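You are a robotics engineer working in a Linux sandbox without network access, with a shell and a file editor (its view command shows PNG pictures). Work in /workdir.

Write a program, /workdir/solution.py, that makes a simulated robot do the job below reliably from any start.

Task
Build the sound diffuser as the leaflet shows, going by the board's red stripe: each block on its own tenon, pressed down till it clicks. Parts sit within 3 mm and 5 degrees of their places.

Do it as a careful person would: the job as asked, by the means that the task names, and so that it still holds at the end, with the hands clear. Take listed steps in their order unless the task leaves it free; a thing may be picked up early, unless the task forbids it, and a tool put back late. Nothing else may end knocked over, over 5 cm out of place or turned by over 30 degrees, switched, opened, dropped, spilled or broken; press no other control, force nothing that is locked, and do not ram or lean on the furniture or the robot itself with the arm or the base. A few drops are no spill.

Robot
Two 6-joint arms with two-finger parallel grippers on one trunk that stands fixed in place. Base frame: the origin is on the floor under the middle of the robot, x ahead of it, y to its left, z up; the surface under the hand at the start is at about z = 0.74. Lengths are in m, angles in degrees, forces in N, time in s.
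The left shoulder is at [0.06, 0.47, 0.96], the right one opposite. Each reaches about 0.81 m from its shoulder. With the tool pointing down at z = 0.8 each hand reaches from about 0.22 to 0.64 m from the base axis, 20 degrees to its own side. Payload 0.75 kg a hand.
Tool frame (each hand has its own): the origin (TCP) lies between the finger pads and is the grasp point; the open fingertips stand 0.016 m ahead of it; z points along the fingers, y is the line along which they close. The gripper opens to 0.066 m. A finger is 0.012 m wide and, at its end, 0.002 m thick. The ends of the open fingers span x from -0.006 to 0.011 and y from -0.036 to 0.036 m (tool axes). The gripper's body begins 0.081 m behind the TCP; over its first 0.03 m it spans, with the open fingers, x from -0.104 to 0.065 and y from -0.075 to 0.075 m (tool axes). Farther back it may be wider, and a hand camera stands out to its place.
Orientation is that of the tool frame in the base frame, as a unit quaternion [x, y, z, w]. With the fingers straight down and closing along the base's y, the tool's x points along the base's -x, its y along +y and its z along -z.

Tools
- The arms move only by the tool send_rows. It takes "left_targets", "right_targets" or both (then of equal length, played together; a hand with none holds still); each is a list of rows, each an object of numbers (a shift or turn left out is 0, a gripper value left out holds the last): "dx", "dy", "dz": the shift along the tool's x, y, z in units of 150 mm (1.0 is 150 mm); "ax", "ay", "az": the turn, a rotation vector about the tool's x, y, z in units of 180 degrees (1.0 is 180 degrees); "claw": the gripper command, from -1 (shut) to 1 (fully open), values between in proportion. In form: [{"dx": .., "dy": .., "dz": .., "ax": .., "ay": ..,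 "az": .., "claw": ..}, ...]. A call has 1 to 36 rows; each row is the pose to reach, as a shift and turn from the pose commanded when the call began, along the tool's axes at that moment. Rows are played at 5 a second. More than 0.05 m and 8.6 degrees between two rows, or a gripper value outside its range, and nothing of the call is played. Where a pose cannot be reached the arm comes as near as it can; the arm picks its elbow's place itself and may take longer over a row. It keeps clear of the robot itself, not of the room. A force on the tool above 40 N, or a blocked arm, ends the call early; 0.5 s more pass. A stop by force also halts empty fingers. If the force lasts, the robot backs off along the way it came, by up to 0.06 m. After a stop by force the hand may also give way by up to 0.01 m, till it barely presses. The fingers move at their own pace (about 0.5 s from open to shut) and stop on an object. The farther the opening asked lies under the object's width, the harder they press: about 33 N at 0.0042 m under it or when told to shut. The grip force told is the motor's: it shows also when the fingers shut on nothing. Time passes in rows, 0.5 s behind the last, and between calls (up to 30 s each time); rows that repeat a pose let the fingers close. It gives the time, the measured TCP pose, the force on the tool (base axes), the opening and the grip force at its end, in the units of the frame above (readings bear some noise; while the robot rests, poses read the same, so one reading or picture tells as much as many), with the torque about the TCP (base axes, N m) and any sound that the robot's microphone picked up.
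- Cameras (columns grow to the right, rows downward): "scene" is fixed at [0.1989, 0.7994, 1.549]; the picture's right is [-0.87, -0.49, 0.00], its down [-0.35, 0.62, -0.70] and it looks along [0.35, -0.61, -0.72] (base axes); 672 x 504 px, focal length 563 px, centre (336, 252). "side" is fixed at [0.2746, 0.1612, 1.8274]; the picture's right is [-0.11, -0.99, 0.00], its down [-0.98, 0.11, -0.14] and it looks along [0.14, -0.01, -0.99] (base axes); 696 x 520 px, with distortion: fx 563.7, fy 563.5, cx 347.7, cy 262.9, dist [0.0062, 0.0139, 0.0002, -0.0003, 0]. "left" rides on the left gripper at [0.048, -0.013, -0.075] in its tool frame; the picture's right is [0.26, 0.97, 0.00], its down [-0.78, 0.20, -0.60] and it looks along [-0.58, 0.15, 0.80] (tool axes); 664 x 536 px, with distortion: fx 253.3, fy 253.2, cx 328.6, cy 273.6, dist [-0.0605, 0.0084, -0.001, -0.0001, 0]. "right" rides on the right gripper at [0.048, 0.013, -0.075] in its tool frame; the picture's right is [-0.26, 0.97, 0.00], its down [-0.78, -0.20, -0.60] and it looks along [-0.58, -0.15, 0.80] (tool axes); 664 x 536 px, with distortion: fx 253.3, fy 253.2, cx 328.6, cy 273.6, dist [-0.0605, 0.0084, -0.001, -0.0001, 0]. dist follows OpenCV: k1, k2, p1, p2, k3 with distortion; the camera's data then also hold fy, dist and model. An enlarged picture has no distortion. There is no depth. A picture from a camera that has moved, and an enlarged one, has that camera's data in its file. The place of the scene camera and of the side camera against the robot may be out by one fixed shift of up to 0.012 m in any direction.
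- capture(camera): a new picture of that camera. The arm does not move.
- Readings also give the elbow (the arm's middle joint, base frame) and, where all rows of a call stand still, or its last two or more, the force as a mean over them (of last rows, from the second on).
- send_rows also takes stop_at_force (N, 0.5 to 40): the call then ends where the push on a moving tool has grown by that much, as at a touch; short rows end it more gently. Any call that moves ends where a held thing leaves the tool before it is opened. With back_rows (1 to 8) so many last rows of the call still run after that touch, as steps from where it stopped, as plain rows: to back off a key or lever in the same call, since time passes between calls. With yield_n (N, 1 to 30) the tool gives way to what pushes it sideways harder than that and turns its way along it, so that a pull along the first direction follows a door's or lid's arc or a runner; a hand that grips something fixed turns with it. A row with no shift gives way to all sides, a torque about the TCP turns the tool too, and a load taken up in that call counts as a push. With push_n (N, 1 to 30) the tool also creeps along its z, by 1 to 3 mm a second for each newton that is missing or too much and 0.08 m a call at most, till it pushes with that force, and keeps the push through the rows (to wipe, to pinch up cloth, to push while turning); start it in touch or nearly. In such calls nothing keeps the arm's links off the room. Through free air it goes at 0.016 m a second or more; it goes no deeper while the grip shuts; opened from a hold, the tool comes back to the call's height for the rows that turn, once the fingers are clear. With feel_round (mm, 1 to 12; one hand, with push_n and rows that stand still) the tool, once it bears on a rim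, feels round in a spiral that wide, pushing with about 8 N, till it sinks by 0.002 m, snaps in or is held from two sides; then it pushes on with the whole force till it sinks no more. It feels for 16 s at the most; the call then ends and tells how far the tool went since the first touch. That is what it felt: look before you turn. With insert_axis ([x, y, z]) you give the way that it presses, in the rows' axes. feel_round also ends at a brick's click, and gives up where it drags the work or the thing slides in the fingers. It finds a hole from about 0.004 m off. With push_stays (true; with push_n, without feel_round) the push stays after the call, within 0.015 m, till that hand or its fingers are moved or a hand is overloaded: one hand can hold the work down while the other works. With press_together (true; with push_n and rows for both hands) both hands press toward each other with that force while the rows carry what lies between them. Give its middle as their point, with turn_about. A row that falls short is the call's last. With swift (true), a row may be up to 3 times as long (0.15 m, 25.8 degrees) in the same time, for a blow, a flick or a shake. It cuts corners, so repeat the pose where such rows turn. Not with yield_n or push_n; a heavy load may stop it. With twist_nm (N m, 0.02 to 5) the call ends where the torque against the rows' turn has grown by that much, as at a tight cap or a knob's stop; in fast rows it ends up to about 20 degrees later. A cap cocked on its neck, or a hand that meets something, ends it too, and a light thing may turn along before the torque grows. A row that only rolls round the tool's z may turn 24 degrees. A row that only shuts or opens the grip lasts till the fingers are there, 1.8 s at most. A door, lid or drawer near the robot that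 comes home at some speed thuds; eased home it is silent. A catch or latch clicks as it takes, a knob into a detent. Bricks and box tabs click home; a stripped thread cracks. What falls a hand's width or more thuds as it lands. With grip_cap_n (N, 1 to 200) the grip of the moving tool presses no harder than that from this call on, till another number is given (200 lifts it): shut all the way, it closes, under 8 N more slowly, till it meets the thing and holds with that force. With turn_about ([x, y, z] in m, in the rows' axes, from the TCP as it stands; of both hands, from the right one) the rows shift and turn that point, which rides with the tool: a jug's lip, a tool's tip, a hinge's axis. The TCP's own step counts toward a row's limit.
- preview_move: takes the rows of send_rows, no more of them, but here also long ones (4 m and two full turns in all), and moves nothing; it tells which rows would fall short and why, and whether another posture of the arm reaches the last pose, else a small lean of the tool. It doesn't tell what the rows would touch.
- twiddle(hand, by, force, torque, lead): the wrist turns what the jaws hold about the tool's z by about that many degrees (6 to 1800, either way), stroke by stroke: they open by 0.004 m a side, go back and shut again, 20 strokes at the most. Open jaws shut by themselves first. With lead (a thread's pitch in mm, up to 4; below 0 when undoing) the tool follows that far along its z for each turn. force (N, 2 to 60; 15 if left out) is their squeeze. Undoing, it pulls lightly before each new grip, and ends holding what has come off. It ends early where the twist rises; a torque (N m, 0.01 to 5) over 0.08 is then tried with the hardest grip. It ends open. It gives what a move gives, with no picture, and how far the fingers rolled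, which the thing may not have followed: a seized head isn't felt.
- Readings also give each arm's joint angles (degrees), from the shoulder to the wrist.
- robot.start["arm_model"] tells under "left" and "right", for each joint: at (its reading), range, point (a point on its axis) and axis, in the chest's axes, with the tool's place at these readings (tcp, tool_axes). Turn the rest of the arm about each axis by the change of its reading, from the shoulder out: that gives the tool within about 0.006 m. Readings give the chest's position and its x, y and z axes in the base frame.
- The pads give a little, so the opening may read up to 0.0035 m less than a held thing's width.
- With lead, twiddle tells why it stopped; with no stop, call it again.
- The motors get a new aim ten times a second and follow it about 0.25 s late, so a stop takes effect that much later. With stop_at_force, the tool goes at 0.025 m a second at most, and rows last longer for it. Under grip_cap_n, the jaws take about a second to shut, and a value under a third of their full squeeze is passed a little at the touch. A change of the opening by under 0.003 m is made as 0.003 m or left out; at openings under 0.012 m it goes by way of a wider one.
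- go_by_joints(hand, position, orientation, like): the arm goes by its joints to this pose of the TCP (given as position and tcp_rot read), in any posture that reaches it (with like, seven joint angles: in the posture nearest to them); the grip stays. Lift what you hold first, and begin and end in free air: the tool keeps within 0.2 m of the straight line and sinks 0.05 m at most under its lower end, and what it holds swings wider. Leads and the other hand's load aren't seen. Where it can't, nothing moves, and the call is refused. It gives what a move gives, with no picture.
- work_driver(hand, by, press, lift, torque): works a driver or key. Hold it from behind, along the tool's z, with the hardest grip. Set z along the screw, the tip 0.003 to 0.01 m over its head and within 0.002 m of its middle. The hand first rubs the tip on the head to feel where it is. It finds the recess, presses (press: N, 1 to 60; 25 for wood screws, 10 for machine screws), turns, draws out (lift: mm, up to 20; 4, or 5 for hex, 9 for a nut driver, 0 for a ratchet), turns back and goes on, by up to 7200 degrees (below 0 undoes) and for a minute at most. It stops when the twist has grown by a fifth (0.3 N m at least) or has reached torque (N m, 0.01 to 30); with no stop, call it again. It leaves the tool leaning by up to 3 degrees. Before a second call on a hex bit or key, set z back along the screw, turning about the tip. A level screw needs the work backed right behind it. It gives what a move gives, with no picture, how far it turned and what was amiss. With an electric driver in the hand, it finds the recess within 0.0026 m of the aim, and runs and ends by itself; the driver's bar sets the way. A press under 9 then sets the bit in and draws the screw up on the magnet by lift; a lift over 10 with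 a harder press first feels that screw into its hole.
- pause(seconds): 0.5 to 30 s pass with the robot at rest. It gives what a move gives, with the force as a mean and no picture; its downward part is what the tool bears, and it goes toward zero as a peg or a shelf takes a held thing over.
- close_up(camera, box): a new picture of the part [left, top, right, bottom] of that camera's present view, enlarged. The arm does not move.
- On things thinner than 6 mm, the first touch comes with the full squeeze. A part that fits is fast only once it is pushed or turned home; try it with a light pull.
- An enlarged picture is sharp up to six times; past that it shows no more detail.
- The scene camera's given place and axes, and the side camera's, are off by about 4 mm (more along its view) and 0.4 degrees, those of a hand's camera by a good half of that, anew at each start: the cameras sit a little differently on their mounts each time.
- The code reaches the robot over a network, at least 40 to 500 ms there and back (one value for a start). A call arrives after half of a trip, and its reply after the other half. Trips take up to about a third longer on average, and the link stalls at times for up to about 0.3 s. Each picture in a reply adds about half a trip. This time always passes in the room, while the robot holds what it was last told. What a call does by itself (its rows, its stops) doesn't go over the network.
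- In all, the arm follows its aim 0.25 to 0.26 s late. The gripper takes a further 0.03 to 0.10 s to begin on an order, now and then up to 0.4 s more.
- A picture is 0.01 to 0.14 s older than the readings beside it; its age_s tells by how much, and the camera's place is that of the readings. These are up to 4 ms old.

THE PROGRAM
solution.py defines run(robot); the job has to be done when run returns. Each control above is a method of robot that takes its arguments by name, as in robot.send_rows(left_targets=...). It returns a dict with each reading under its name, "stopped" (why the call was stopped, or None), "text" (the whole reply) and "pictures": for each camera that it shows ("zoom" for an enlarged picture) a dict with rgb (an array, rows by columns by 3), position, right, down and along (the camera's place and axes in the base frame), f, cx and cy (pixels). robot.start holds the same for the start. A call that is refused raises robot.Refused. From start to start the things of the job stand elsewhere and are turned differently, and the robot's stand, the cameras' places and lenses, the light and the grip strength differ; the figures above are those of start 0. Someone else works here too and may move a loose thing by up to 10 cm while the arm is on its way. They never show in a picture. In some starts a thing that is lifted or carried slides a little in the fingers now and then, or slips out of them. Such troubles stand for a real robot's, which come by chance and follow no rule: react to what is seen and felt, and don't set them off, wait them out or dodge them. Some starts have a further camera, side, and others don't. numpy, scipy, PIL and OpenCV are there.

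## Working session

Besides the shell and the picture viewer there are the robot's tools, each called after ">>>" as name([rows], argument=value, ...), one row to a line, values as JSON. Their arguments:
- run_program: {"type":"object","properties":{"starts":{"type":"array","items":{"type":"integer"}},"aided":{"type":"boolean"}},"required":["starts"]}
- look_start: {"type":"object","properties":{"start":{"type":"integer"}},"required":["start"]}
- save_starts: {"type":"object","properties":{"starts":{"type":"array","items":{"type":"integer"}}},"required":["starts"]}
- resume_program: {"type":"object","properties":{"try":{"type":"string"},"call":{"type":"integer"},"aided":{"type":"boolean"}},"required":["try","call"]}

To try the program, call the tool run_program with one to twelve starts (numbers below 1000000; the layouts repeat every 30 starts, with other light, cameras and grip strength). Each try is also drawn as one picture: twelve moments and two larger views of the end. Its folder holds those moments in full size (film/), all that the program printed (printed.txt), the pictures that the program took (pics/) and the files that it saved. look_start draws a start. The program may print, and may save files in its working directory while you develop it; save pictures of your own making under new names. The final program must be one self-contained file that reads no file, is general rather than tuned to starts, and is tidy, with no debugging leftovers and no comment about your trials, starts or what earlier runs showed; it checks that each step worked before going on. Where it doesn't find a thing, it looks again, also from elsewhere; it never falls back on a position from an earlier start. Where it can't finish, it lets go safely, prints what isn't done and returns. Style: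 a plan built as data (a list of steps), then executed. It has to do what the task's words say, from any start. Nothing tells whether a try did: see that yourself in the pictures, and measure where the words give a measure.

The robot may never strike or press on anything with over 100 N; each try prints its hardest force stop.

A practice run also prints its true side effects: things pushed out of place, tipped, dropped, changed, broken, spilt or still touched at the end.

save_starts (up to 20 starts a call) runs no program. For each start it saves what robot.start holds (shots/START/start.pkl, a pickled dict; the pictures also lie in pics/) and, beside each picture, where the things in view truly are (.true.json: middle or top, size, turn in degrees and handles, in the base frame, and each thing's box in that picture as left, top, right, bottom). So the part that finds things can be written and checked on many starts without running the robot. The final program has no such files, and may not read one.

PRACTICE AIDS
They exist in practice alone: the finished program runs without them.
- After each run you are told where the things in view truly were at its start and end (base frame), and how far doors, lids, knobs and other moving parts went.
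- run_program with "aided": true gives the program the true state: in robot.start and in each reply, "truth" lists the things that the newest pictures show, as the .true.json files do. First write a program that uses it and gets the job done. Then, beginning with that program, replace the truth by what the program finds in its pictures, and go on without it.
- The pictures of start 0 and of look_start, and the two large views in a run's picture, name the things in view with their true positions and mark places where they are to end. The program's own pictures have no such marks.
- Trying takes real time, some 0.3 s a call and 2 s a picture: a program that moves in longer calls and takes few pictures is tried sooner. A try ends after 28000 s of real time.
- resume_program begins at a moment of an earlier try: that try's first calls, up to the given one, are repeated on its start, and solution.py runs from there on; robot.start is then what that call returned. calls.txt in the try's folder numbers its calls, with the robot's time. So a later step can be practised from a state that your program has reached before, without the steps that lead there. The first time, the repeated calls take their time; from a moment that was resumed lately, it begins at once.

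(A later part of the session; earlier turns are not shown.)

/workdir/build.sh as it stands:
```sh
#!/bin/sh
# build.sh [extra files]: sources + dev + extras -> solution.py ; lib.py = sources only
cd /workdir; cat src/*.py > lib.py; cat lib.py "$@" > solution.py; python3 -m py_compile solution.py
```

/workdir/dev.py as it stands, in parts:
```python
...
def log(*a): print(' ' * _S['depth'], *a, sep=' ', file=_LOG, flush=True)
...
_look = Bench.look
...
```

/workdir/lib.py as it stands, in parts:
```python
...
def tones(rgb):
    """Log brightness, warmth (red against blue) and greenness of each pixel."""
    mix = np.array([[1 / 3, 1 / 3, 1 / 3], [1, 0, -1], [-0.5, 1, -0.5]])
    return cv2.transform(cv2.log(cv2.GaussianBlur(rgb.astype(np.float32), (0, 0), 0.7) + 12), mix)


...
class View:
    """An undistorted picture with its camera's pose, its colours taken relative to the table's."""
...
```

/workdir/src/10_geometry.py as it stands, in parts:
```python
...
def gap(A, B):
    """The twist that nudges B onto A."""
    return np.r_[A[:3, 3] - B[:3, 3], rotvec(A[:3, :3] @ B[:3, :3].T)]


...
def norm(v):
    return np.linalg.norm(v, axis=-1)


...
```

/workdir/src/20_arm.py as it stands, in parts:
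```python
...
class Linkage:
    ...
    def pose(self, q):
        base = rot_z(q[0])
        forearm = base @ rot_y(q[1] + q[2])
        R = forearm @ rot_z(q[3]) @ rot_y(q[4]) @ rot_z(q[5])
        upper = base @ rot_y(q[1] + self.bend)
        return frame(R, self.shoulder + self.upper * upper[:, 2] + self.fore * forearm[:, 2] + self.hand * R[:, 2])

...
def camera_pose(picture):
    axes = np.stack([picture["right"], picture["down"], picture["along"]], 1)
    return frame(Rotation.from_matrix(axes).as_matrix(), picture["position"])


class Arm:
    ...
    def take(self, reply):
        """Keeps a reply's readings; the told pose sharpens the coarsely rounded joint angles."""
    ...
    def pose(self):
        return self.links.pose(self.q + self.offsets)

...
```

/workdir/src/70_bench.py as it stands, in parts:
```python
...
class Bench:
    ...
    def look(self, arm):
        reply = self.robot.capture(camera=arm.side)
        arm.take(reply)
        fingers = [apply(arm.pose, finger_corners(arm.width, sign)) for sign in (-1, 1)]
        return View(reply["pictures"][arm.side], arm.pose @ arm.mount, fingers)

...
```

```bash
            view = self.look_at(self.arms["left" if point[1] > 0 else "right"], point, 0.33, 0, least_lean)
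            if view:
                yield view

    def study_leaflet(self):
        for view in self.views_of_table(15 * DEG):
            self.pattern = read_leaflet(view)
            if self.pattern:
                return
        raise Trouble("the leaflet's view from above cannot be read")

    def find_board(self):
        """Finds the board whose tenons and stripe lie as the leaflet shows."""
        board = self.board or Board(None, self.pattern)
        for view in self.views_of_table():
            pose, score = search_board(view, board)
            if score > 0.42:
                board.pose, self.board = pose, board
                return
        raise Trouble("the board is nowhere to be seen")

    def calibrate_arm(self, side):
        arm, sights, misfit = self.arms[side], [], np.inf
        before, doubt = self.board.pose, (2 * MM, 2 * MM, 0.3 * DEG) if self.calibrated else (0.05, 0.05, 10 * DEG)
        for distance, turn, lean in CALIBRATION_VIEWS:
            view = self.look_at(arm, self.board.pose[:3, 3], distance, turn * DEG, lean * DEG) if len(sights) < 4 else None
            if view and view.eye[2] - BOARD_TOP > 0.65 * norm(view.eye - self.board.pose[:3, 3]):
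                found = fit_board(view, self.board, search_board(view, self.board)[0], spread(10, 10, 4, 4), reach=5)
                if found.support > 0.5:
                    sights.append((arm.q, view.pose, found))
                    pose, misfit = calibrate(arm, sights, before if self.calibrated else level(found.pose, BOARD_TOP), doubt)
                    self.board.pose = before if self.calibrated else pose
        if len(sights) < 2 or misfit > 2.5:
            raise Trouble(f"the {side} camera's views of the board do not agree")
        self.calibrated.append(arm)

    def survey_table(self, side):
        arm = self.arms[side]
        for point in sorted(LOOKOUTS, key=lambda point: (-abs(point[1] - 0.1), point[0])):
            if norm(point - arm.links.shoulder) < 0.75:
                view = self.look_at(arm, point, 0.3)
                if view:
                    self.note_blocks(view, point, 0.24)

    def check_board(self):
        """Looks at the whole board, wherever it has got to."""
        arm = self.arms["left"]
        for turn in (0, 75 * DEG, -75 * DEG):
            view = self.look_at(arm, apply(self.board.pose, (0, 0, 0.03)), 0.3, turn)
            if view and self.follow_board(view, wide=True):
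                return self.note_blocks(view, self.board.pose[:3, 3], 0.24)
            self.find_board()
        raise Trouble("the board cannot be made out")

    def draw_board(self):
        """Slides the board, by a tenon or a fitted block, into the left arm's easy reach."""
        arm, board = self.arms["left"], self.board
        for _ in range(3):
            self.check_board()
            shift = plan_drag(board, arm, self.relief(board))
            if norm(shift) < 15 * MM:
                return
            cell, hold, opening = self.plan_pull(arm, shift)
            self.travel(arm, self.above(arm, board.pose @ hold, 50 * MM))
            arm.grip(opening)
            for height in (25 * MM, 18 * MM):
                found = self.follow_board(self.look(arm))
                if not found:
                    raise Trouble("the board is not where it was")
                arm.move(self.above(arm, found.pose @ hold, height, 5 * MM))
            arm.move(found.pose @ hold, stride=10 * MM, free=False)
            arm.grip(0)
            if abs(arm.width - 2 * board.part(cell).half[0]) > 4 * MM:
                raise Trouble("the fingers missed the board")
            gripped = inv(arm.pose) @ board.pose
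            try:
                arm.move(frame(p=shift) @ found.pose @ hold, stride=12 * MM, free=False)
            finally:
                board.pose = level(arm.pose @ gripped, BOARD_TOP)
            arm.move(arm.pose, free=False)
            arm.grip(opening)
            arm.move(self.above(arm, arm.pose, 40 * MM))
        self.check_board()

    def plan_pull(self, arm, shift):
        """(cell, tool pose in the board's axes, opening) for pulling the board along the shift."""
        board, options = self.board, []
        for cell in board.pattern:
            part, relief = board.part(cell), self.relief(cell)
            anchor = board.spot(cell, 2 * part.half[2] - (7 if cell in board.filled else -0.5) * MM)
            ahead, aside = board.pose[:3, :3] @ anchor @ np.array([shift, np.cross(shift, (0, 0, 1))]).T / norm(shift)
            for quarter, lean in itertools.product(QUARTERS, np.arange(0, 31, 10) * DEG):
                R = quarter[:3, :3] @ rot_y(np.pi - lean)
                M = board.pose @ frame(R, anchor - R @ PAD)
                effort = working_effort(arm, M) + working_effort(arm, frame(p=shift) @ M)
                if effort < np.inf:
                    opening, cost = elbow_room(relief, M, 2 * part.half[0])
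                    options.append((effort + cost + 40 * abs(aside) - 20 * ahead, cell, inv(board.pose) @ M, opening))
        if not options or min(option[0] for option in options) == np.inf:
            raise Trouble("there is nothing on the board that the hand can pull it by")
        return min(options, key=lambda option: option[0])[1:]

    def pick(self, block, grasp):
        arm = grasp.arm
        planned = block.pose
        self.travel(arm, self.above(arm, planned @ inv(grasp.hold), 70 * MM))
        arm.grip(FULL_OPENING)
        view = self.look(arm)
        self.note_blocks(view, block.at, 0.15)
        for height in (28 * MM, None):
            seen = refit(view, block, self.boxes(block))
            if block not in self.blocks or seen.merit < 0.3:
                self.blocks = [other for other in self.blocks if other is not block]
                raise Trouble(f"the {block.kind} block is not where it was")
            block.pose = seen.pose
            goal = block.pose @ inv(grasp.hold)
            opening, _ = elbow_room(self.relief(block), goal, SIDE)
            if not opening or norm(gap(block.pose, planned)[3:]) > 15 * DEG or arm.links.effort(goal) == np.inf:
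                raise Trouble(f"the grasp planned for the {block.kind} block no longer suits")
            if height:
                arm.move(self.above(arm, goal, height), stride=25 * MM)
                view = self.look(arm)
        arm.grip(opening)
        if norm(gap(goal, arm.pose)[:2]) > (opening - SIDE) / 4:
            arm.move(self.above(arm, goal, 25 * MM))
        arm.move(goal, stride=12 * MM)
        if arm.pose[2, 3] - goal[2, 3] > 2.5 * MM:
            arm.move(goal)
        if arm.pose[2, 3] - goal[2, 3] > 6 * MM:
            raise Trouble(f"the fingers did not get down round the {block.kind} block")
        hold = inv(arm.pose) @ block.pose
        arm.grip(0)
        if abs(arm.width - SIDE) > 3.5 * MM:
            arm.grip(opening)
            raise Trouble(f"the fingers did not close on the {block.kind} block's flanks")
        self.blocks.remove(block)
        arm.held = block.placed(frame(grasp.hold[:3, :3], hold[:3, 3] * (1, 0, 1)))
        arm.move(self.above(arm, arm.pose, 25 * MM, 5 * MM), stride=15 * MM, free=False)
        self.gauge(arm, self.look(arm))

    def gauge(self, arm, view):
        """Measures how the block sits in the fingers, and returns its box in the base frame."""
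        if arm.width < SIDE - 6 * MM:
            raise Trouble(f"the {arm.held.kind} block has slipped out of the fingers")
        view, held = view.placed(arm.mount), arm.held
        doubt = np.array([3 * MM, 1 * MM, 3 * MM, 0.7 * DEG, 3 * DEG, 0.7 * DEG])
        best = None
        for x, z, turn in itertools.product((0, -4 * MM, 4 * MM), (0, 4 * MM, 8 * MM), (0, -7 * DEG, 7 * DEG)):
            found = fit(view, BLOCK_EDGES[held.kind], nudged(held.pose, np.array([x, 0, z, 0, turn, 0])), doubt, reach=6)
            if best is None or found.support > best.support + 0.03:
                best = found
            if best.support > 0.72:
                break
        if best.support < 0.35:
            raise Trouble(f"the {held.kind} block cannot be made out in the fingers")
        held.pose = best.pose
        return held.placed(arm.pose @ held.pose).box()

    def let_go(self, arm, opening, pose):
        arm.grip(opening)
        block, arm.held = arm.held.placed(pose), None
        return block

    def put_down(self, arm, pose):
        self.travel(arm, raised(pose @ inv(arm.held.pose), 20 * MM))
        self.gauge(arm, self.look(arm))
        goal = pose @ inv(arm.held.pose)
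        opening, _ = elbow_room(self.relief(), goal, SIDE)
        if not opening or arm.links.effort(goal) == np.inf:
            raise Trouble(f"the {arm.held.kind} block has shifted in the fingers")
        arm.move(raised(goal, 10 * MM))
        arm.move(raised(goal, -3 * MM), stride=5 * MM, free=False)
        self.blocks.append(self.let_go(arm, opening, pose))
        arm.move(self.above(arm, goal, 30 * MM), stride=15 * MM)

    def peer_at_ends(self, block):
        """Looks at a lying block from the side, for the end that has the socket."""
        for sign, turn in itertools.product((1, -1), (0, 90 * DEG, -90 * DEG)):
            for arm in self.nearest_arms(block.at):
                axis = block.pose[:3, 2] * (1, 1, 0)
                point = block.at + 0.11 * sign * axis * np.sign(axis @ (arm.links.shoulder - block.at))
                M = arm.outlook(point, 0.19, wrap(bearing(axis) + np.pi / 2 - arm.heading(point), np.pi) + turn)
                if M is not None and lean_of(M) < 30 * DEG and block in self.blocks and not block.ends_known:
                    self.travel(arm, self.above(arm, M, 0))
                    self.note_blocks(self.look(arm), block.at, 0.1)

    def fetch(self, cell):
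        """Ends with a block for the cell held upright in the left hand."""
        arm, kind = self.arms["left"], self.board.pattern[cell]
        for _ in range(5):
            blocks = [block for block in self.blocks if block.kind == kind]
            options = []
            for block in (block for block in blocks if block.upright):
                relief = self.relief(block, cell)
                for grasp in grasps_on(block, arm, relief, FITTING_LEAN)[:6]:
                    cost = grasp.cost + plan_fitting(arm, grasp.hold, self.board, cell, relief)[0] + block.at[0] * 10
                    options.append((cost, block, grasp))
            if options and min(option[0] for option in options) < np.inf:
                return self.pick(*min(options, key=lambda option: option[0])[1:])
            self.bring_nearer(blocks, kind)
        raise Trouble(f"no {kind} block could be brought within reach")

    def bring_nearer(self, blocks, kind):
        """Ferries, turns or stands up one of the blocks."""
        for block in sorted(blocks, key=lambda block: block.at[0]):
            if not block.ends_known and abs(block.pose[2, 2]) < 0.7:
                self.peer_at_ends(block)
            move = plan_move(block, self.arms, self.relief(block)) if block in self.blocks else None
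            if move:
                self.pick(block, move[0])
                return self.put_down(move[0].arm, move[1])
        raise Trouble(f"no {kind} block can be taken up")

    def sight_seat(self, arm, cell, quarter):
        """From one picture: the tool's pose with the block seated, and the nudge that its foot needs to get there."""
        view = self.look(arm)
        found = self.follow_board(view, [self.gauge(arm, view)])
        if not found:
            raise Trouble("the board is not where it was")
        seat = found.pose @ inv(self.board.pose) @ self.board.seat(cell).pose @ quarter
        foot = frame(p=(0, 0, -arm.held.height / 2))
        return seat @ inv(arm.held.pose), gap(seat @ foot, arm.pose @ arm.held.pose @ foot)

    def line_up(self, arm, cell, quarter, height, play):
        """Brings the block's foot to this height straight over its seat; returns the tool's pose at the seat."""
        for _ in range(6):
            goal, miss = self.sight_seat(arm, cell, quarter)
            if norm(miss[:2]) < play and norm(miss[3:]) < 1.2 * DEG and -miss[2] < height + 6 * MM:
                return goal
            arm.move(raised(goal, height), stride=10 * MM)
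            play += 0.15 * MM
        if norm(miss[:2]) > 2.5 * MM:
            raise Trouble("the block cannot be lined up with its tenon")
        return goal

    def seat_block(self, cell):
        """Lowers the held block onto the cell's tenon and lets go."""
        arm = self.arms["left"]
        _, quarter, opening = plan_fitting(arm, arm.held.pose, self.board, cell, self.relief(cell))
        if quarter is None or opening is None:
            raise Trouble("the cell is out of reach with this grasp")
        headroom = headroom_over(self.board, cell)
        self.travel(arm, raised(self.board.seat(cell).pose @ quarter @ inv(arm.held.pose), headroom + 20 * MM))
        for _ in range(4):
            goal = self.line_up(arm, cell, quarter, headroom + 6 * MM, 0.8 * MM)
            if headroom > 2 * TENON_HEIGHT:
                arm.move(raised(goal, max(headroom - 8 * MM, TENON_HEIGHT + 4 * MM)), stride=5 * MM, free=False)
                if arm.pose[2, 3] - goal[2, 3] < headroom - 3 * MM:
                    arm.move(raised(goal, TENON_HEIGHT + 6 * MM), stride=10 * MM, free=False)
                    goal = self.line_up(arm, cell, quarter, TENON_HEIGHT + 5 * MM, 1.0 * MM)
            arm.move(raised(goal, max(arm.pose[2, 3] - goal[2, 3] - 22 * MM, -3 * MM)), stride=4 * MM, free=False)
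            _, miss = self.sight_seat(arm, cell, quarter)
            if -miss[2] < 4.5 * MM and norm(miss[:2]) < 2.5 * MM:
                self.let_go(arm, min(opening, SIDE + 16 * MM), goal @ arm.held.pose)
                self.board.filled.add(cell)
                return
            arm.move(raised(goal, headroom + 10 * MM), stride=15 * MM, free=False)
        raise Trouble("the block does not go onto its tenon")

    def press_home(self, cell):
        """Presses the seated block with the shut fingertips till it clicks."""
        arm, block = self.arms["left"], self.board.seat(cell)
        R = arm.pose[:3, :3]
        touch = frame(R, apply(block.pose, (0, 0, block.height / 2 + MM)) - R @ TIP)
        arm.move(raised(arm.pose, touch[2, 3] - arm.pose[2, 3] + 14 * MM), stride=12 * MM, free=False)
        arm.move(raised(touch, 10 * MM))
        arm.grip(0)
        if arm.width > 5 * MM:
            raise Trouble("the fingers closed on the block instead of over it")
        before = arm.clicks
        for depth in np.arange(7, 26, 3) * MM:
            arm.move(raised(touch, -depth), stride=6 * MM, free=False)
            if arm.clicks > before or arm.force[2] > 30:
                break
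        arm.move(raised(touch, 25 * MM), stride=20 * MM, free=False)
        arm.grip(FULL_OPENING)

    def fit_block(self, cell):
        arm = self.arms["left"]
        if cell not in self.board.filled:
            if not arm.held:
                self.fetch(cell)
            self.clicks_before = arm.clicks
            self.seat_block(cell)
        self.press_home(cell)
        if arm.clicks == self.clicks_before:
            raise Trouble("the block did not click")

    def recover(self):
        """Frees the hands after a trouble and looks at what has changed."""
        for arm in self.arms.values():
            if arm in self.parked:
                continue
            place = arm.pose[:3, 3]
            if arm.held and arm.width < SIDE - 6 * MM:
                arm.held = None
            if not arm.held and arm.opening < arm.width:
                arm.grip(min(arm.width + 12 * MM, FULL_OPENING))
            arm.move(self.above(arm, arm.pose, 30 * MM), stride=15 * MM, free=False)
            if arm.held:
                self.gauge(arm, self.look(arm))
                block = arm.held.placed(arm.pose @ arm.held.pose)
                move = plan_move(block, self.arms, self.relief(), [Grasp(arm, arm.held.pose, FULL_OPENING, 0)])
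                if not move:
                    raise Trouble("there is no room to put the block down")
                self.put_down(arm, move[1])
            if self.calibrated:
                self.check_board()
                self.take_stock(place)

    def rest(self):
        for arm in self.arms.values():
            self.park(arm)


# ---------------------------------------------------------------- the plan

PREPARATION = [
    ("read the leaflet", Job.study_leaflet),
    ("find the board", Job.find_board),
    ("calibrate the left arm", Job.calibrate_arm, "left"),
    ("survey the left half of the table", Job.survey_table, "left"),
    ("draw the board into reach", Job.draw_board),
    ("calibrate the right arm", Job.calibrate_arm, "right"),
    ("survey the right half of the table", Job.survey_table, "right"),
]


def assembly(pattern):
    """One step for each block, lowest kind first, as the leaflet orders them."""
    cells = [cell for kind in HEIGHTS for cell in CELLS if pattern.get(cell) == kind]
    return [(f"fit the {pattern[c]} block in row {c[0] + 1}, column {c[1] + 1}", Job.fit_block, c) for c in cells]


def execute(job, plan, attempts=6):
    """Carries out the steps in order and returns those that are not done."""
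    for index, (name, step, *arguments) in enumerate(plan):
        for attempt in range(attempts):
            try:
                if attempt:
                    job.recover()
                step(job, *arguments)
                break
            except (Trouble, job.robot.Refused) as trouble:
                print(f"{name}: {trouble}")
        else:
            return plan[index:]
    return []


def run(robot):
    job = Job(robot)
    undone = execute(job, PREPARATION) or execute(job, assembly(job.pattern))
    undone += execute(job, [("take the hands clear", Job.rest)])
    print("Not done: " + "; ".join(step[0] for step in undone) if undone else "All blocks are fitted and have clicked.")
E
cat > dev.py <<'E'


# ==== dev only
import pickle, time, functools, traceback, os
np.set_printoptions(precision=2, suppress=True, linewidth=220)
_LOG = open('log.txt', 'a'); _S = dict(depth=0, n=0, clock=0, truth=None, job=None, pic=0)
def log(*a): print(' ' * _S['depth'], *a, sep=' ', file=_LOG, flush=True)
_U = np.array([MM] * 3 + [DEG] * 3)
def _fmt(x):
    if isinstance(x, Arm): return x.side
    if isinstance(x, Block): return f"<{x.kind} {x.at.round(3).tolist()} tilt{tilt_of(x.pose)/DEG:.0f} m{x.merit:.2f} e{int(x.ends_known)}>"
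    if isinstance(x, Grasp): return f"<G {x.arm.side} open{x.opening/MM:.0f} cost{x.cost:.1f}>"
    if isinstance(x, Fit): return f"<Fit {_fmt(x.pose)} sup{x.support:.2f} seen{x.seen:.0f}>"
    if isinstance(x, View): return f"v{getattr(x,'n','')}"
    if isinstance(x, Box): return 'box'
    if isinstance(x, np.ndarray) and x.shape == (4, 4): return f"[{(x[:3,3]/MM).round(1).tolist()} y{yaw_of(x)/DEG:.1f} t{tilt_of(x)/DEG:.1f}]"
    if isinstance(x, np.ndarray) and x.shape == (6,): return str(x / _U)
    if isinstance(x, np.ndarray): return str(x.round(3).tolist())
    if isinstance(x, (tuple, list)): return '(' + ', '.join(map(_fmt, x)) + ')'
    if isinstance(x, float): return f"{x:.4g}"
    return str(x)
def _trace(owner, name, after=None, quiet=False):
    f = owner[name] if isinstance(owner, dict) else getattr(owner, name)
    @functools.wraps(f)
    def g(*a, **k):
        shown = [x for x in a if not isinstance(x, (Bench, Relief, dict, Board))]
        if not quiet: log(f"{name}{_fmt(shown)} #{_S['n']} t{_S['clock']:.0f}")
        _S['depth'] += 1; t = time.process_time()
        try: r = f(*a, **k)
        except Trouble as e:
            log('!!', name, e); raise
        finally: _S['depth'] -= 1
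        t = time.process_time() - t
        if after or r is not None: log(f" {name} ->", after(r, *a) if after else _fmt(r), f"cpu{t:.1f}" if t > 1 and quiet else '')
        return r
    if isinstance(owner, dict): owner[name] = g
    else: setattr(owner, name, g)
for _n in 'calibrate_arm check_board draw_board pick put_down peer_at_ends seat_block press_home fit_block recover take_stock survey_table study_leaflet find_board'.split():
    _trace(Job, _n)
for _n in 'plan_pull follow_board sight_seat'.split(): _trace(Job, _n, quiet=True)
_trace(Job, 'gauge', lambda r, j, a, v: _fmt(a.held.pose) + f" sup{_S.get('sup',0):.2f} fits{_S.pop('fits',0)}", True)
_trace(Job, 'note_blocks', lambda r, j, v, *a: _fmt(v) + ' ' + ' '.join(f"{k}{sum(b.kind==k for b in j.blocks)}" for k in HEIGHTS), True)
for _n in 'plan_drag plan_move calibrate'.split(): _trace(globals(), _n, quiet=True)
_trace(globals(), 'find_blocks', lambda r, *a: _fmt(r), True)
_fit = fit
def fit(*a, **k):
    r = _fit(*a, **k)
    if k.get('reach') == 6: _S['sup'] = r.support if not _S.get('fits') else max(_S['sup'], r.support); _S['fits'] = _S.get('fits', 0) + 1
    return r
_move = Arm.move
def _m(self, *goals, **k):
    try: _move(self, *goals, **k)
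    finally: log(f"move {self.side[0]} {_fmt(goals[-1])} off{(gap(self.pose, goals[-1]) / _U).round(1).tolist()} F{self.force.round().tolist()} w{self.width/MM:.1f} #{_S['n']}")
Arm.move = _m
_look = Bench.look
def _l(self, arm):
    v = _look(self, arm); v.n = _S['n']
    with open('views.pkl', 'ab') as f:
        pickle.dump(dict(n=v.n, side=arm.side, q=arm.q, pose=arm.pose, mount=arm.mount, width=arm.width, pic={k: x for k, x in _S['picture'].items() if k != 'rgb'},
            held=arm.held and (arm.held.kind, arm.held.pose), board=self.board and (self.board.pose, set(self.board.filled)),
            blocks=[(b.kind, b.pose, b.ends_known, b.merit) for b in self.blocks], truth=_S['truth']), f)
    return v
Bench.look = _l
class _Robot:
    def __init__(s, robot): s._r = robot; s.start = robot.start; s.Refused = robot.Refused
    def __getattr__(s, name):
        def call(**k):
            _S['n'] += 1; r = getattr(s._r, name)(**k); _S['clock'] = r.get('clock', _S['clock'])
            if name == 'capture': _S['truth'] = r.get('truth'); _S['picture'] = r['pictures'][k['camera']]
            if r.get('heard'): log('HEARD', r['heard'], f"#{_S['n']}")
            if r.get('stopped'): log('STOPPED', r['stopped'], f"#{_S['n']}")
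            return r
        return call
for _p in (PREPARATION,):
    _p[:] = [(s[0], getattr(Job, s[1].__name__), *s[2:]) for s in _p]
_run = run
def run(robot):
    t = time.time()
    try: _run(_Robot(robot))
    except Exception: log(traceback.format_exc()); raise
    finally: log('END', _S['n'], 'calls', _S['clock'], 's; real', round(time.time() - t), 'cpu', round(time.process_time()))
E
./build.sh dev.py && wc -l lib.py
```

```text
1669 lib.py
```

>>> run_program(starts=[0], aided=true)

```text
start 0: the program crashed; ended at 5 s after 5 calls; force stops 0; side effects: none; picture: runs/015_start0/film.png
truly, at the start (base frame, m): diffuser board middle [0.535, 0.196, 0.756], turned -94.0 degrees; low block middle [0.462, 0.524, 0.756], turned -88.0 degrees; low block middle [0.47, -0.023, 0.756], turned -90.0 degrees; low block middle [0.465, 0.449, 0.756], turned -88.0 degrees; low block middle [0.353, -0.107, 0.752], turned -79.0 degrees; low block middle [0.468, 0.378, 0.756], turned -88.0 degrees; short block middle [0.455, -0.182, 0.761], turned 48.0 degrees; short block middle [0.529, 0.525, 0.768], turned -88.0 degrees; short block middle [0.537, -0.025, 0.768], turned -90.0 degrees; short block middle [0.532, 0.454, 0.768], turned -88.0 degrees; medium block middle [0.537, -0.094, 0.78], turned -90.0 degrees; medium block middle [0.535, 0.382, 0.78], turned -88.0 degrees; medium block middle [0.537, -0.167, 0.78], turned -90.0 degrees; medium block middle [0.596, 0.528, 0.78], turned -88.0 degrees; medium block middle [0.604, -0.025, 0.78], turned -90.0 degrees; tall block middle [0.599, 0.458, 0.792], turned -88.0 degrees
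truly, at the end (base frame, m): diffuser board middle [0.535, 0.196, 0.756], turned -94.0 degrees; low block middle [0.462, 0.524, 0.756], turned -88.0 degrees; low block middle [0.47, -0.023, 0.756], turned -90.0 degrees; low block middle [0.465, 0.449, 0.756], turned -88.0 degrees; low block middle [0.353, -0.107, 0.752], turned -79.0 degrees; low block middle [0.468, 0.378, 0.756], turned -88.0 degrees; short block middle [0.455, -0.182, 0.761], turned 48.0 degrees; short block middle [0.529, 0.525, 0.768], turned -88.0 degrees; short block middle [0.537, -0.025, 0.768], turned -90.0 degrees; short block middle [0.532, 0.454, 0.768], turned -88.0 degrees; medium block middle [0.537, -0.094, 0.78], turned -90.0 degrees; medium block middle [0.535, 0.382, 0.78], turned -88.0 degrees; medium block middle [0.537, -0.167, 0.78], turned -90.0 degrees; medium block middle [0.596, 0.528, 0.78], turned -88.0 degrees; medium block middle [0.604, -0.025, 0.78], turned -90.0 degrees; tall block middle [0.599, 0.458, 0.792], turned -88.0 degrees
Traceback (most recent call last):
  File "solution.py", line 1748, in run
    try: _run(_Robot(robot))
         ~~~~^^^^^^^^^^^^^^^
  File "solution.py", line 1667, in run
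    undone = execute(job, PREPARATION) or execute(job, assembly(job.pattern))
             ~~~~~~~^^^^^^^^^^^^^^^^^^
  File "solution.py", line 1656, in execute
    step(job, *arguments)
    ~~~~^^^^^^^^^^^^^^^^^
  File "solution.py", line 1698, in g
    try: r = f(*a, **k)
             ~^^^^^^^^^
  File "solution.py", line 1340, in calibrate_arm
    view = self.look_at(arm, self.board.pose[:3, 3], distance, turn * DEG, lean * DEG) if len(sights) < 4 else None
           ~~~~~~~~~~~~^^^^^^^^^^^^^^^^^^^^^^^^^^^^^^^^^^^^^^^^^^^^^^^^^^^^^^^^^^^^^^^
  File "solution.py", line 1242, in look_at
    return self.look(arm)
           ~~~~~~~~~^^^^^
  File "solution.py", line 1726, in _l
    v = _look(self, arm); v.n = _S['n']
  File "solution.py", line 1229, in look
    arm.take(reply)
    ~~~~~~~~^^^^^^^
  File "solution.py", line 196, in take
    told = frame(Rotation.from_quat(reply[self.side + "_tcp_rot"]).as_matrix(), reply[self.side + "_position"])
                                    ~~~~~^^^^^^^^^^^^^^^^^^^^^^^^
KeyError: 'left_tcp_rot'
```

```bash
cd /workdir && python3 - <<'E'
p='src/70_bench.py'; s=open(p).read()
s=s.replace('''        reply = self.robot.capture(camera=arm.side)
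        arm.take(reply)
''','''        picture = self.robot.capture(camera=arm.side)["pictures"][arm.side]
''').replace('View(reply["pictures"][arm.side], arm.pose','View(picture, arm.pose')
open(p,'w').write(s)
p='dev.py'; s=open(p).read()
s=s.replace("    v = _look(self, arm); v.n = _S['n']\n","    v = _look(self, arm); v.n = _S['n']\n    creep = gap(camera_pose(_S['picture']), arm.links.pose(arm.q) @ arm.mount_as_told) / _U\n    log(f'look v{v.n}', 'tone', (tones(v.rgb)[200,300]-v.tone[200,300]), *(['CREEP', creep] if norm(creep[:3]) > .5 else []))\n")
open(p,'w').write(s)
E
./build.sh dev.py
```

```text
(no output)
```

>>> run_program(starts=[0], aided=true)

```text
start 0: the program ran to its end; ended at 396 s after 298 calls; force stops 0; side effects: none; picture: runs/016_start0/film.png
truly, at the start (base frame, m): diffuser board middle [0.535, 0.196, 0.756], turned -94.0 degrees; low block middle [0.462, 0.524, 0.756], turned -88.0 degrees; low block middle [0.47, -0.023, 0.756], turned -90.0 degrees; low block middle [0.465, 0.449, 0.756], turned -88.0 degrees; low block middle [0.353, -0.107, 0.752], turned -79.0 degrees; low block middle [0.468, 0.378, 0.756], turned -88.0 degrees; short block middle [0.455, -0.182, 0.761], turned 48.0 degrees; short block middle [0.529, 0.525, 0.768], turned -88.0 degrees; short block middle [0.537, -0.025, 0.768], turned -90.0 degrees; short block middle [0.532, 0.454, 0.768], turned -88.0 degrees; medium block middle [0.537, -0.094, 0.78], turned -90.0 degrees; medium block middle [0.535, 0.382, 0.78], turned -88.0 degrees; medium block middle [0.537, -0.167, 0.78], turned -90.0 degrees; medium block middle [0.596, 0.528, 0.78], turned -88.0 degrees; medium block middle [0.604, -0.025, 0.78], turned -90.0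 degrees; tall block middle [0.599, 0.458, 0.792], turned -88.0 degrees
truly, at the end (base frame, m): diffuser board middle [0.36, 0.201, 0.756], turned -94.0 degrees; low block middle [0.407, 0.273, 0.774], turned -94.0 degrees; low block middle [0.47, -0.023, 0.756], turned -90.0 degrees; low block middle [0.368, 0.238, 0.774], turned -94.0 degrees; low block middle [0.327, 0.166, 0.774], turned 176.0 degrees; low block middle [0.435, 0.123, 0.774], turned -94.0 degrees; short block middle [0.455, -0.182, 0.761], turned 48.0 degrees; short block middle [0.529, 0.525, 0.768], turned -88.0 degrees; short block middle [0.537, -0.025, 0.768], turned -90.0 degrees; short block middle [0.532, 0.454, 0.768], turned -88.0 degrees; medium block middle [0.537, -0.094, 0.78], turned -90.0 degrees; medium block middle [0.535, 0.382, 0.78], turned -88.0 degrees; medium block middle [0.537, -0.167, 0.78], turned -90.0 degrees; medium block middle [0.596, 0.528, 0.78], turned -88.0 degrees; medium block middle [0.604, -0.025, 0.78], turned -90.0 degrees; tall block middle [0.599, 0.458, 0.792], turned -88.0 degrees
fit the cream block in row 4, column 4: the block did not click
fit the cream block in row 5, column 3: the cream block is not where it was
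fit the cream block in row 5, column 3: the grasp planned for the cream block no longer suits
fit the cream block in row 5, column 3: the cream block is not where it was
fit the cream block in row 5, column 3: the cream block is not where it was
fit the cream block in row 5, column 3: the grasp planned for the cream block no longer suits
fit the cream block in row 5, column 3: no cream block can be taken up
Not done: fit the cream block in row 5, column 3; fit the teal block in row 1, column 3; fit the teal block in row 2, column 5; fit the teal block in row 3, column 1; fit the teal block in row 5, column 2; fit the orange block in row 1, column 1; fit the orange block in row 2, column 3; fit the orange block in row 3, column 4; fit the orange block in row 4, column 2; fit the orange block in row 5, column 5; fit the black block in row 1, column 4; fit the black block in row 2, column 2; fit the black block in row 3, column 5; fit the black block in row 4, column 3; fit the black block in row 5, column 1
```

```bash
cd /workdir
wc runs/016_start0/log.txt; head -135 runs/016_start0/log.txt | cut -c1-250
```

```text
  534  6232 41161 runs/016_start0/log.txt
 study_leaflet() #0 t0
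 find_board() #1 t0
 calibrate_arm(left) #2 t0
  move r [[300.1, -470.0, 1000.1] y180.0 t180.0] off[-1.3, 1.1, 0.5, 0.8, -0.3, 0.2] F[13.0, 0.0, 3.0] w66.1 #3
  move l [[512.4, 238.5, 956.1] y151.5 t170.0] off[-1.3, 1.3, -2.8, -0.3, 0.6, 0.2] F[-15.0, 7.0, -2.0] w66.1 #4
  look v5 tone [ 4.72 -0.1   0.01]
   calibrate -> ([[539.3, 185.7, 762.0] y-95.6 t0.0], 0.05174) 
  move l [[528.9, 193.0, 921.9] y-135.7 t180.0] off[-0.4, -1.5, -0.1, -0.2, -0.1, -0.2] F[-20.0, 12.0, -3.0] w66.1 #6
  look v7 tone [ 4.91 -0.12  0.02]
   calibrate -> ([[535.5, 187.6, 762.0] y-96.5 t0.0], 0.5692) 
  move l [[546.1, 184.8, 922.2] y74.3 t180.0] off[1.0, -0.4, 0.7, 0.4, -0.2, 0.3] F[-6.0, 3.0, 2.0] w66.1 #8
  look v9 tone [ 4.92 -0.1   0.02]
   calibrate -> ([[535.9, 188.3, 762.0] y-96.6 t0.0], 0.7635) 
  move l [[503.5, 219.5, 878.5] y149.4 t155.0] off[-1.6, 0.6, -1.5, -0.2, 0.3, -0.2] F[14.0, -8.0, -4.0] w66.1 #10
  move l [[503.5, 219.5, 873.8] y149.4 t155.0] off[0.3, -1.0, 2.3, -0.1, -0.1, 0.0] F[-11.0, 7.0, 3.0] w66.1 #11
  look v12 tone [ 4.81 -0.09  0.01] CREEP [-0.16 -0.55 -0.32  0.01  0.04  0.01]
   calibrate -> ([[536.9, 189.4, 762.0] y-95.3 t0.0], 1.095) 
 survey_table(left) #12 t17
  move l [[284.0, 584.4, 987.4] y-155.4 t180.0] off[-2.8, -1.4, -1.9, -0.3, -0.2, -0.0] F[-1.0, -1.0, -8.0] w66.1 #13
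  look v14 tone [ 4.9  -0.12  0.03] CREEP [-0.54  0.6   0.05 -0.05  0.05  0.07]
    find_blocks -> () 
   note_blocks -> v14 cream0 teal0 orange0 black0 
  move l [[454.9, 587.0, 987.4] y-165.0 t180.0] off[-1.0, 1.9, -4.1, 0.2, 0.7, 0.1] F[-13.0, -3.0, -4.0] w66.1 #15
  look v16 tone [ 4.73 -0.11  0.03] CREEP [ 0.57  0.13 -0.3  -0.    0.01 -0.03]
    find_blocks -> (<orange [0.533, 0.369, 0.779] tilt2 m0.92 e0>, <cream [0.464, 0.513, 0.751] tilt1 m0.91 e0>, <teal [0.53, 0.444, 0.768] tilt2 m0.79 e0>, <cream [0.464, 0.439, 0.755] tilt2 m0.47 e0>) 
   note_blocks -> v16 cream2 teal1 orange1 black0 
  move l [[586.9, 584.4, 985.4] y-168.9 t175.0] off[0.7, -2.6, -0.9, -0.4, 0.2, 0.3] F[-22.0, -4.0, -6.0] w66.1 #17
  look v18 tone [ 4.72 -0.09  0.03] CREEP [ 0.78 -0.26 -0.18  0.02 -0.01 -0.06]
    find_blocks -> (<orange [0.596, 0.518, 0.781] tilt0 m0.81 e0>, <black [0.597, 0.447, 0.792] tilt1 m0.71 e0>) 
   note_blocks -> v18 cream2 teal1 orange2 black1 
  move l [[285.9, -102.1, 976.7] y110.5 t165.0] off[0.7, 0.3, 3.0, 0.3, -1.7, 0.2] F[-10.0, 23.0, -6.0] w66.1 #19
  look v20 tone [ 4.91 -0.12  0.03]
    find_blocks -> (<teal [0.535, -0.033, 0.765] tilt3 m0.71 e0>, <orange [0.53, -0.101, 0.779] tilt3 m0.71 e0>, <cream [0.345, -0.108, 0.754] tilt1 m0.71 e0>, <teal [0.449, -0.189, 0.755] tilt89 m0.68 e0>) 
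   note_blocks -> v20 cream3 teal3 orange3 black1 
  move l [[294.4, 345.6, 987.4] y149.7 t180.0] off[3.7, -4.6, 1.9, -1.2, -0.2, -0.0] F[11.0, -6.0, 0.0] w66.1 #21
  look v22 tone [ 4.9  -0.13  0.02] CREEP [-0.05  1.22 -0.55  0.03  0.12  0.17]
    find_blocks -> (<cream [0.464, 0.369, 0.755] tilt0 m0.48 e0>) 
   note_blocks -> v22 cream4 teal3 orange3 black1 
  move l [[461.4, 344.2, 987.4] y161.1 t180.0] off[-0.6, 0.9, -0.8, 0.2, 0.4, 0.6] F[-14.0, 4.0, -3.0] w66.1 #23
  look v24 tone [ 4.92 -0.11  0.03] CREEP [ 0.59 -0.32 -0.11 -0.02  0.02  0.04]
    find_blocks -> (<teal [0.532, 0.519, 0.762] tilt2 m0.93 e0>, <black [0.602, 0.376, 0.787] tilt0 m0.71 e0>) 
   note_blocks -> v24 cream4 teal4 orange3 black2 
  move l [[591.9, 348.0, 985.4] y166.0 t175.0] off[-1.5, 1.6, -0.1, -0.3, 0.5, 0.2] F[-21.0, 5.0, -7.0] w66.1 #25
  look v26 tone [ 4.82 -0.1   0.02] CREEP [ 0.6   0.18 -0.21  0.02 -0.   -0.05]
    find_blocks -> (<black [0.667, 0.524, 0.787] tilt0 m0.65 e0>) 
   note_blocks -> v26 cream4 teal4 orange3 black3 
  move l [[302.4, 96.4, 987.4] y121.6 t180.0] off[1.4, -0.4, 3.6, 0.2, -0.9, -0.3] F[-9.0, 13.0, -4.0] w66.1 #27
  look v28 tone [ 4.91 -0.12  0.02]
    find_blocks -> (<cream [0.459, -0.028, 0.755] tilt1 m0.43 e0>) 
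   note_blocks -> v28 cream5 teal4 orange3 black3 
  move l [[468.1, 96.5, 987.4] y136.4 t180.0] off[-0.8, -1.1, -2.0, -0.2, 0.2, -0.0] F[-19.0, 17.0, -7.0] w66.1 #29
  look v30 tone [ 4.97 -0.12  0.02] CREEP [ 0.58 -0.09 -0.12 -0.03  0.06  0.05]
    find_blocks -> (<orange [0.597, -0.035, 0.776] tilt1 m0.70 e0>, <black [0.596, -0.106, 0.786] tilt1 m0.58 e0>) 
   note_blocks -> v30 cream5 teal4 orange4 black4 
  move l [[569.8, 127.9, 976.7] y145.1 t165.0] off[-0.7, 2.0, 0.9, -0.0, 0.2, -0.0] F[-21.0, 14.0, -6.0] w66.1 #31
  look v32 tone [ 4.75 -0.09  0.02] CREEP [ 0.13  0.3  -0.65  0.01 -0.04  0.06]
    find_blocks -> () 
   note_blocks -> v32 cream5 teal4 orange4 black4 
 draw_board() #32 t46
  check_board() #32 t46
   move l [[531.3, 205.0, 1009.4] y149.5 t180.0] off[2.1, -0.3, -9.5, 0.3, 0.4, 0.1] F[26.0, -15.0, 4.0] w66.1 #33
   look v34 tone [ 4.87 -0.11  0.02] CREEP [-0.48  0.46 -0.2   0.02  0.12 -0.03]
    follow_board -> <Fit [[537.4, 187.7, 762.5] y-95.5 t0.3] sup0.73 seen1436> 
     find_blocks -> () 
    note_blocks -> v34 cream5 teal4 orange4 black4 
   plan_drag -> [-0.18, 0.01, 0.0] 
   plan_pull -> ((4, 2), [[0.0, -71.0, 19.5] y-90.0 t180.0], 0.032) 
  move l [[466.7, 194.4, 831.5] y174.5 t180.0] off[4.5, -4.2, 1.8, -0.3, -0.3, -0.3] F[2.0, -1.0, 5.0] w66.1 #35
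  look v37 tone [ 4.85 -0.12  0.02]
   follow_board -> <Fit [[537.4, 189.6, 761.5] y-95.2 t0.3] sup0.79 seen1250> 
  move l [[466.8, 196.1, 806.4] y174.8 t179.7] off[-1.3, -0.5, -0.2, -0.1, -0.1, -0.1] F[2.0, -2.0, 5.0] w31.8 #38
  look v39 tone [ 4.9  -0.12  0.02] CREEP [-0.05 -0.03 -0.62  0.01 -0.   -0.03]
   follow_board -> <Fit [[537.2, 189.9, 761.3] y-95.2 t0.3] sup0.78 seen1303> 
  move l [[466.6, 196.3, 799.1] y174.8 t179.7] off[-2.0, 1.1, -1.4, 0.3, 0.6, 0.0] F[-13.0, 8.0, 3.0] w31.8 #40
  move l [[466.6, 196.3, 781.1] y174.8 t179.7] off[0.6, -0.2, 0.4, 0.1, 0.1, 0.2] F[-2.0, 1.0, 4.0] w31.8 #41
  move l [[286.6, 206.3, 781.1] y174.8 t179.7] off[5.0, -1.1, 0.3, 0.0, -0.3, 0.2] F[10.0, -9.0, -11.0] w15.7 #43
  move l [[291.5, 205.2, 781.5] y175.0 t179.9] off[-0.5, -0.2, 0.0, 0.0, 0.0, 0.0] F[-3.0, 4.0, -6.0] w15.7 #44
  move l [[291.9, 204.5, 822.6] y174.9 t179.7] off[0.7, -1.7, 2.1, -0.2, -0.3, -0.2] F[0.0, 0.0, -8.0] w31.8 #46
  check_board() #46 t62
   move l [[292.6, 202.8, 824.6] y174.7 t179.6] off[-0.2, 0.3, 0.5, 0.2, 0.0, 0.1] F[-4.0, 4.0, -3.0] w31.8 #47
   move l [[359.5, 215.1, 1009.4] y138.0 t180.0] off[-1.4, 0.6, -1.5, 0.3, 0.2, 0.2] F[-9.0, 8.0, -4.0] w65.8 #49
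   look v50 tone [ 4.89 -0.12  0.02]
    follow_board -> <Fit [[361.6, 196.6, 761.8] y-95.1 t0.3] sup0.75 seen1368> 
     find_blocks -> () 
    note_blocks -> v50 cream5 teal4 orange4 black4 
   plan_drag -> [0.0, -0.0, 0.0] 
 calibrate_arm(right) #50 t65
  move l [[300.1, 470.0, 1000.1] y180.0 t180.0] off[-0.3, -1.6, 2.9, -0.7, -0.6, -0.3] F[11.0, -0.0, 1.0] w65.8 #51
  move r [[334.7, 105.7, 938.0] y-114.3 t155.0] off[-1.0, 0.6, -4.9, -0.9, -0.3, -0.3] F[-9.0, -24.0, -4.0] w66.1 #52
  look v53 tone [ 4.92 -0.05  0.02] CREEP [ 1.    0.7  -0.57  0.03 -0.    0.08]
   calibrate -> ([[364.3, 198.8, 762.0] y-94.9 t0.0], 0.4017) 
  move r [[336.5, 133.9, 907.0] y-37.4 t150.0] off[0.8, 1.7, 3.8, 0.5, -0.3, -0.2] F[-2.0, -6.0, 3.0] w66.1 #54
  look v55 tone [ 5.02 -0.06  0.01] CREEP [ 0.89  0.35  0.07 -0.07 -0.05  0.06]
   calibrate -> ([[364.4, 199.4, 762.0] y-94.8 t0.0], 0.2811) 
  move r [[332.9, 121.1, 899.9] y169.3 t155.0] off[-1.1, 0.9, 0.7, -0.2, -0.0, 0.3] F[-12.0, -26.0, -1.0] w66.1 #56
  look v57 tone [ 4.97 -0.06  0.02]
   calibrate -> ([[365.0, 199.7, 762.0] y-94.7 t0.0], 0.546) 
  move r [[353.7, 143.4, 870.4] y-114.3 t150.0] off[-1.2, -1.0, -0.5, -0.3, 0.2, 0.1] F[-10.0, -21.0, 2.0] w66.1 #58
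  look v59 tone [ 4.96 -0.04  0.02] CREEP [ 0.73 -0.1  -0.08 -0.04 -0.    0.06]
   calibrate -> ([[365.2, 199.5, 762.0] y-94.6 t0.0], 0.589) 
 survey_table(right) #59 t84
  move r [[304.2, -188.1, 987.1] y-128.6 t180.0] off[-0.3, 2.1, -2.6, 0.7, 0.0, 0.1] F[10.0, 13.0, 1.0] w66.1 #60
  look v61 tone [ 5.06 -0.06  0.02] CREEP [ 0.45 -0.77  0.21 -0.06  0.1  -0.01]
    find_blocks -> (<orange [0.536, -0.104, 0.78] tilt2 m0.66 e0>) 
   note_blocks -> v61 cream5 teal4 orange4 black4 
  move r [[469.3, -188.6, 987.1] y-143.8 t180.0] off[-2.8, -1.8, -0.2, 0.1, 0.3, -0.2] F[-16.0, -11.0, -6.0] w66.1 #62
  look v63 tone [ 5.16 -0.06  0.02] CREEP [ 1.39  0.37  0.1  -0.01  0.06  0.01]
    find_blocks -> (<orange [0.534, -0.173, 0.779] tilt2 m0.72 e0>, <black [0.602, -0.174, 0.787] tilt1 m0.60 e0>) 
   note_blocks -> v63 cream5 teal4 orange5 black5 
  move r [[583.7, -206.0, 981.8] y-151.8 t170.0] off[2.6, 1.1, -2.5, 0.1, 0.5, -0.1] F[9.0, 5.0, 5.0] w66.1 #64
  look v65 tone [ 4.98 -0.06  0.02] CREEP [ 0.37  0.07 -0.93 -0.02  0.01  0.03]
    find_blocks -> (<teal [0.539, -0.025, 0.762] tilt2 m0.90 e0>) 
   note_blocks -> v65 cream5 teal4 orange5 black5 
  move r [[301.2, 46.3, 985.3] y-113.6 t175.0] off[-0.5, -1.9, 2.7, -0.1, -0.7, 0.3] F[-12.0, -26.0, -9.0] w66.1 #66
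  look v67 tone [ 5.   -0.06  0.02] CREEP [ 0.3   0.41  0.25 -0.04 -0.04  0.04]
    find_blocks -> () 
   note_blocks -> v67 cream5 teal4 orange5 black5 
  move r [[430.9, 3.0, 970.1] y-126.7 t160.0] off[-3.0, -1.0, -8.5, -0.8, 1.2, -0.1] F[17.0, 22.0, 3.0] w66.1 #68
  look v69 tone [ 5.07 -0.06  0.02] CREEP [ 0.89 -0.2  -0.15  0.08  0.02 -0.03]
    find_blocks -> () 
   note_blocks -> v69 cream5 teal4 orange5 black5 
 fit_block((0, 4)) #69 t96
  pick(<cream [0.466, 0.371, 0.756] tilt2 m0.62 e1>, <G left open65 cost0.0>) #69 t96
   move r [[300.1, -470.0, 1000.1] y180.0 t180.0] off[-2.0, 1.2, 0.7, 0.9, -1.7, 0.1] F[12.0, 1.0, 1.0] w66.1 #70
   move l [[469.1, 370.6, 841.0] y-178.7 t179.7] off[-1.3, -1.5, -3.2, 0.2, 0.4, 0.1] F[-13.0, 3.0, 3.0] w65.8 #71
   look v73 tone [ 4.88 -0.11  0.03]
     find_blocks -> (<orange [0.532, 0.376, 0.781] tilt1 m0.87 e0>) 
    note_blocks -> v73 cream5 teal4 orange5 black5 
   move l [[468.6, 372.9, 799.2] y-179.0 t179.7] off[2.2, -1.7, 2.7, -0.0, -0.1, -0.2] F[2.0, -2.0, 5.0] w65.8 #74
   look v75 tone [ 4.85 -0.1   0.02] CREEP [-0.01 -0.18 -0.83 -0.01  0.08 -0.02]
   move l [[469.1, 373.0, 770.7] y-178.7 t179.8] off[0.1, 0.8, -0.1, -0.0, 0.1, -0.0] F[3.0, -1.0, 6.0] w65.8 #77
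   move l [[467.9, 375.2, 793.2] y-178.3 t179.8] off[-2.9, 0.3, -5.6, 0.0, 0.7, 0.0] F[-1.0, 1.0, -9.0] w33.9 #79
   look v80 tone [ 4.95 -0.1   0.02]
    gauge -> [[2.6, -0.1, 11.3] y179.9 t178.9] sup0.51 fits27 
  seat_block((0, 4)) #80 t109
```

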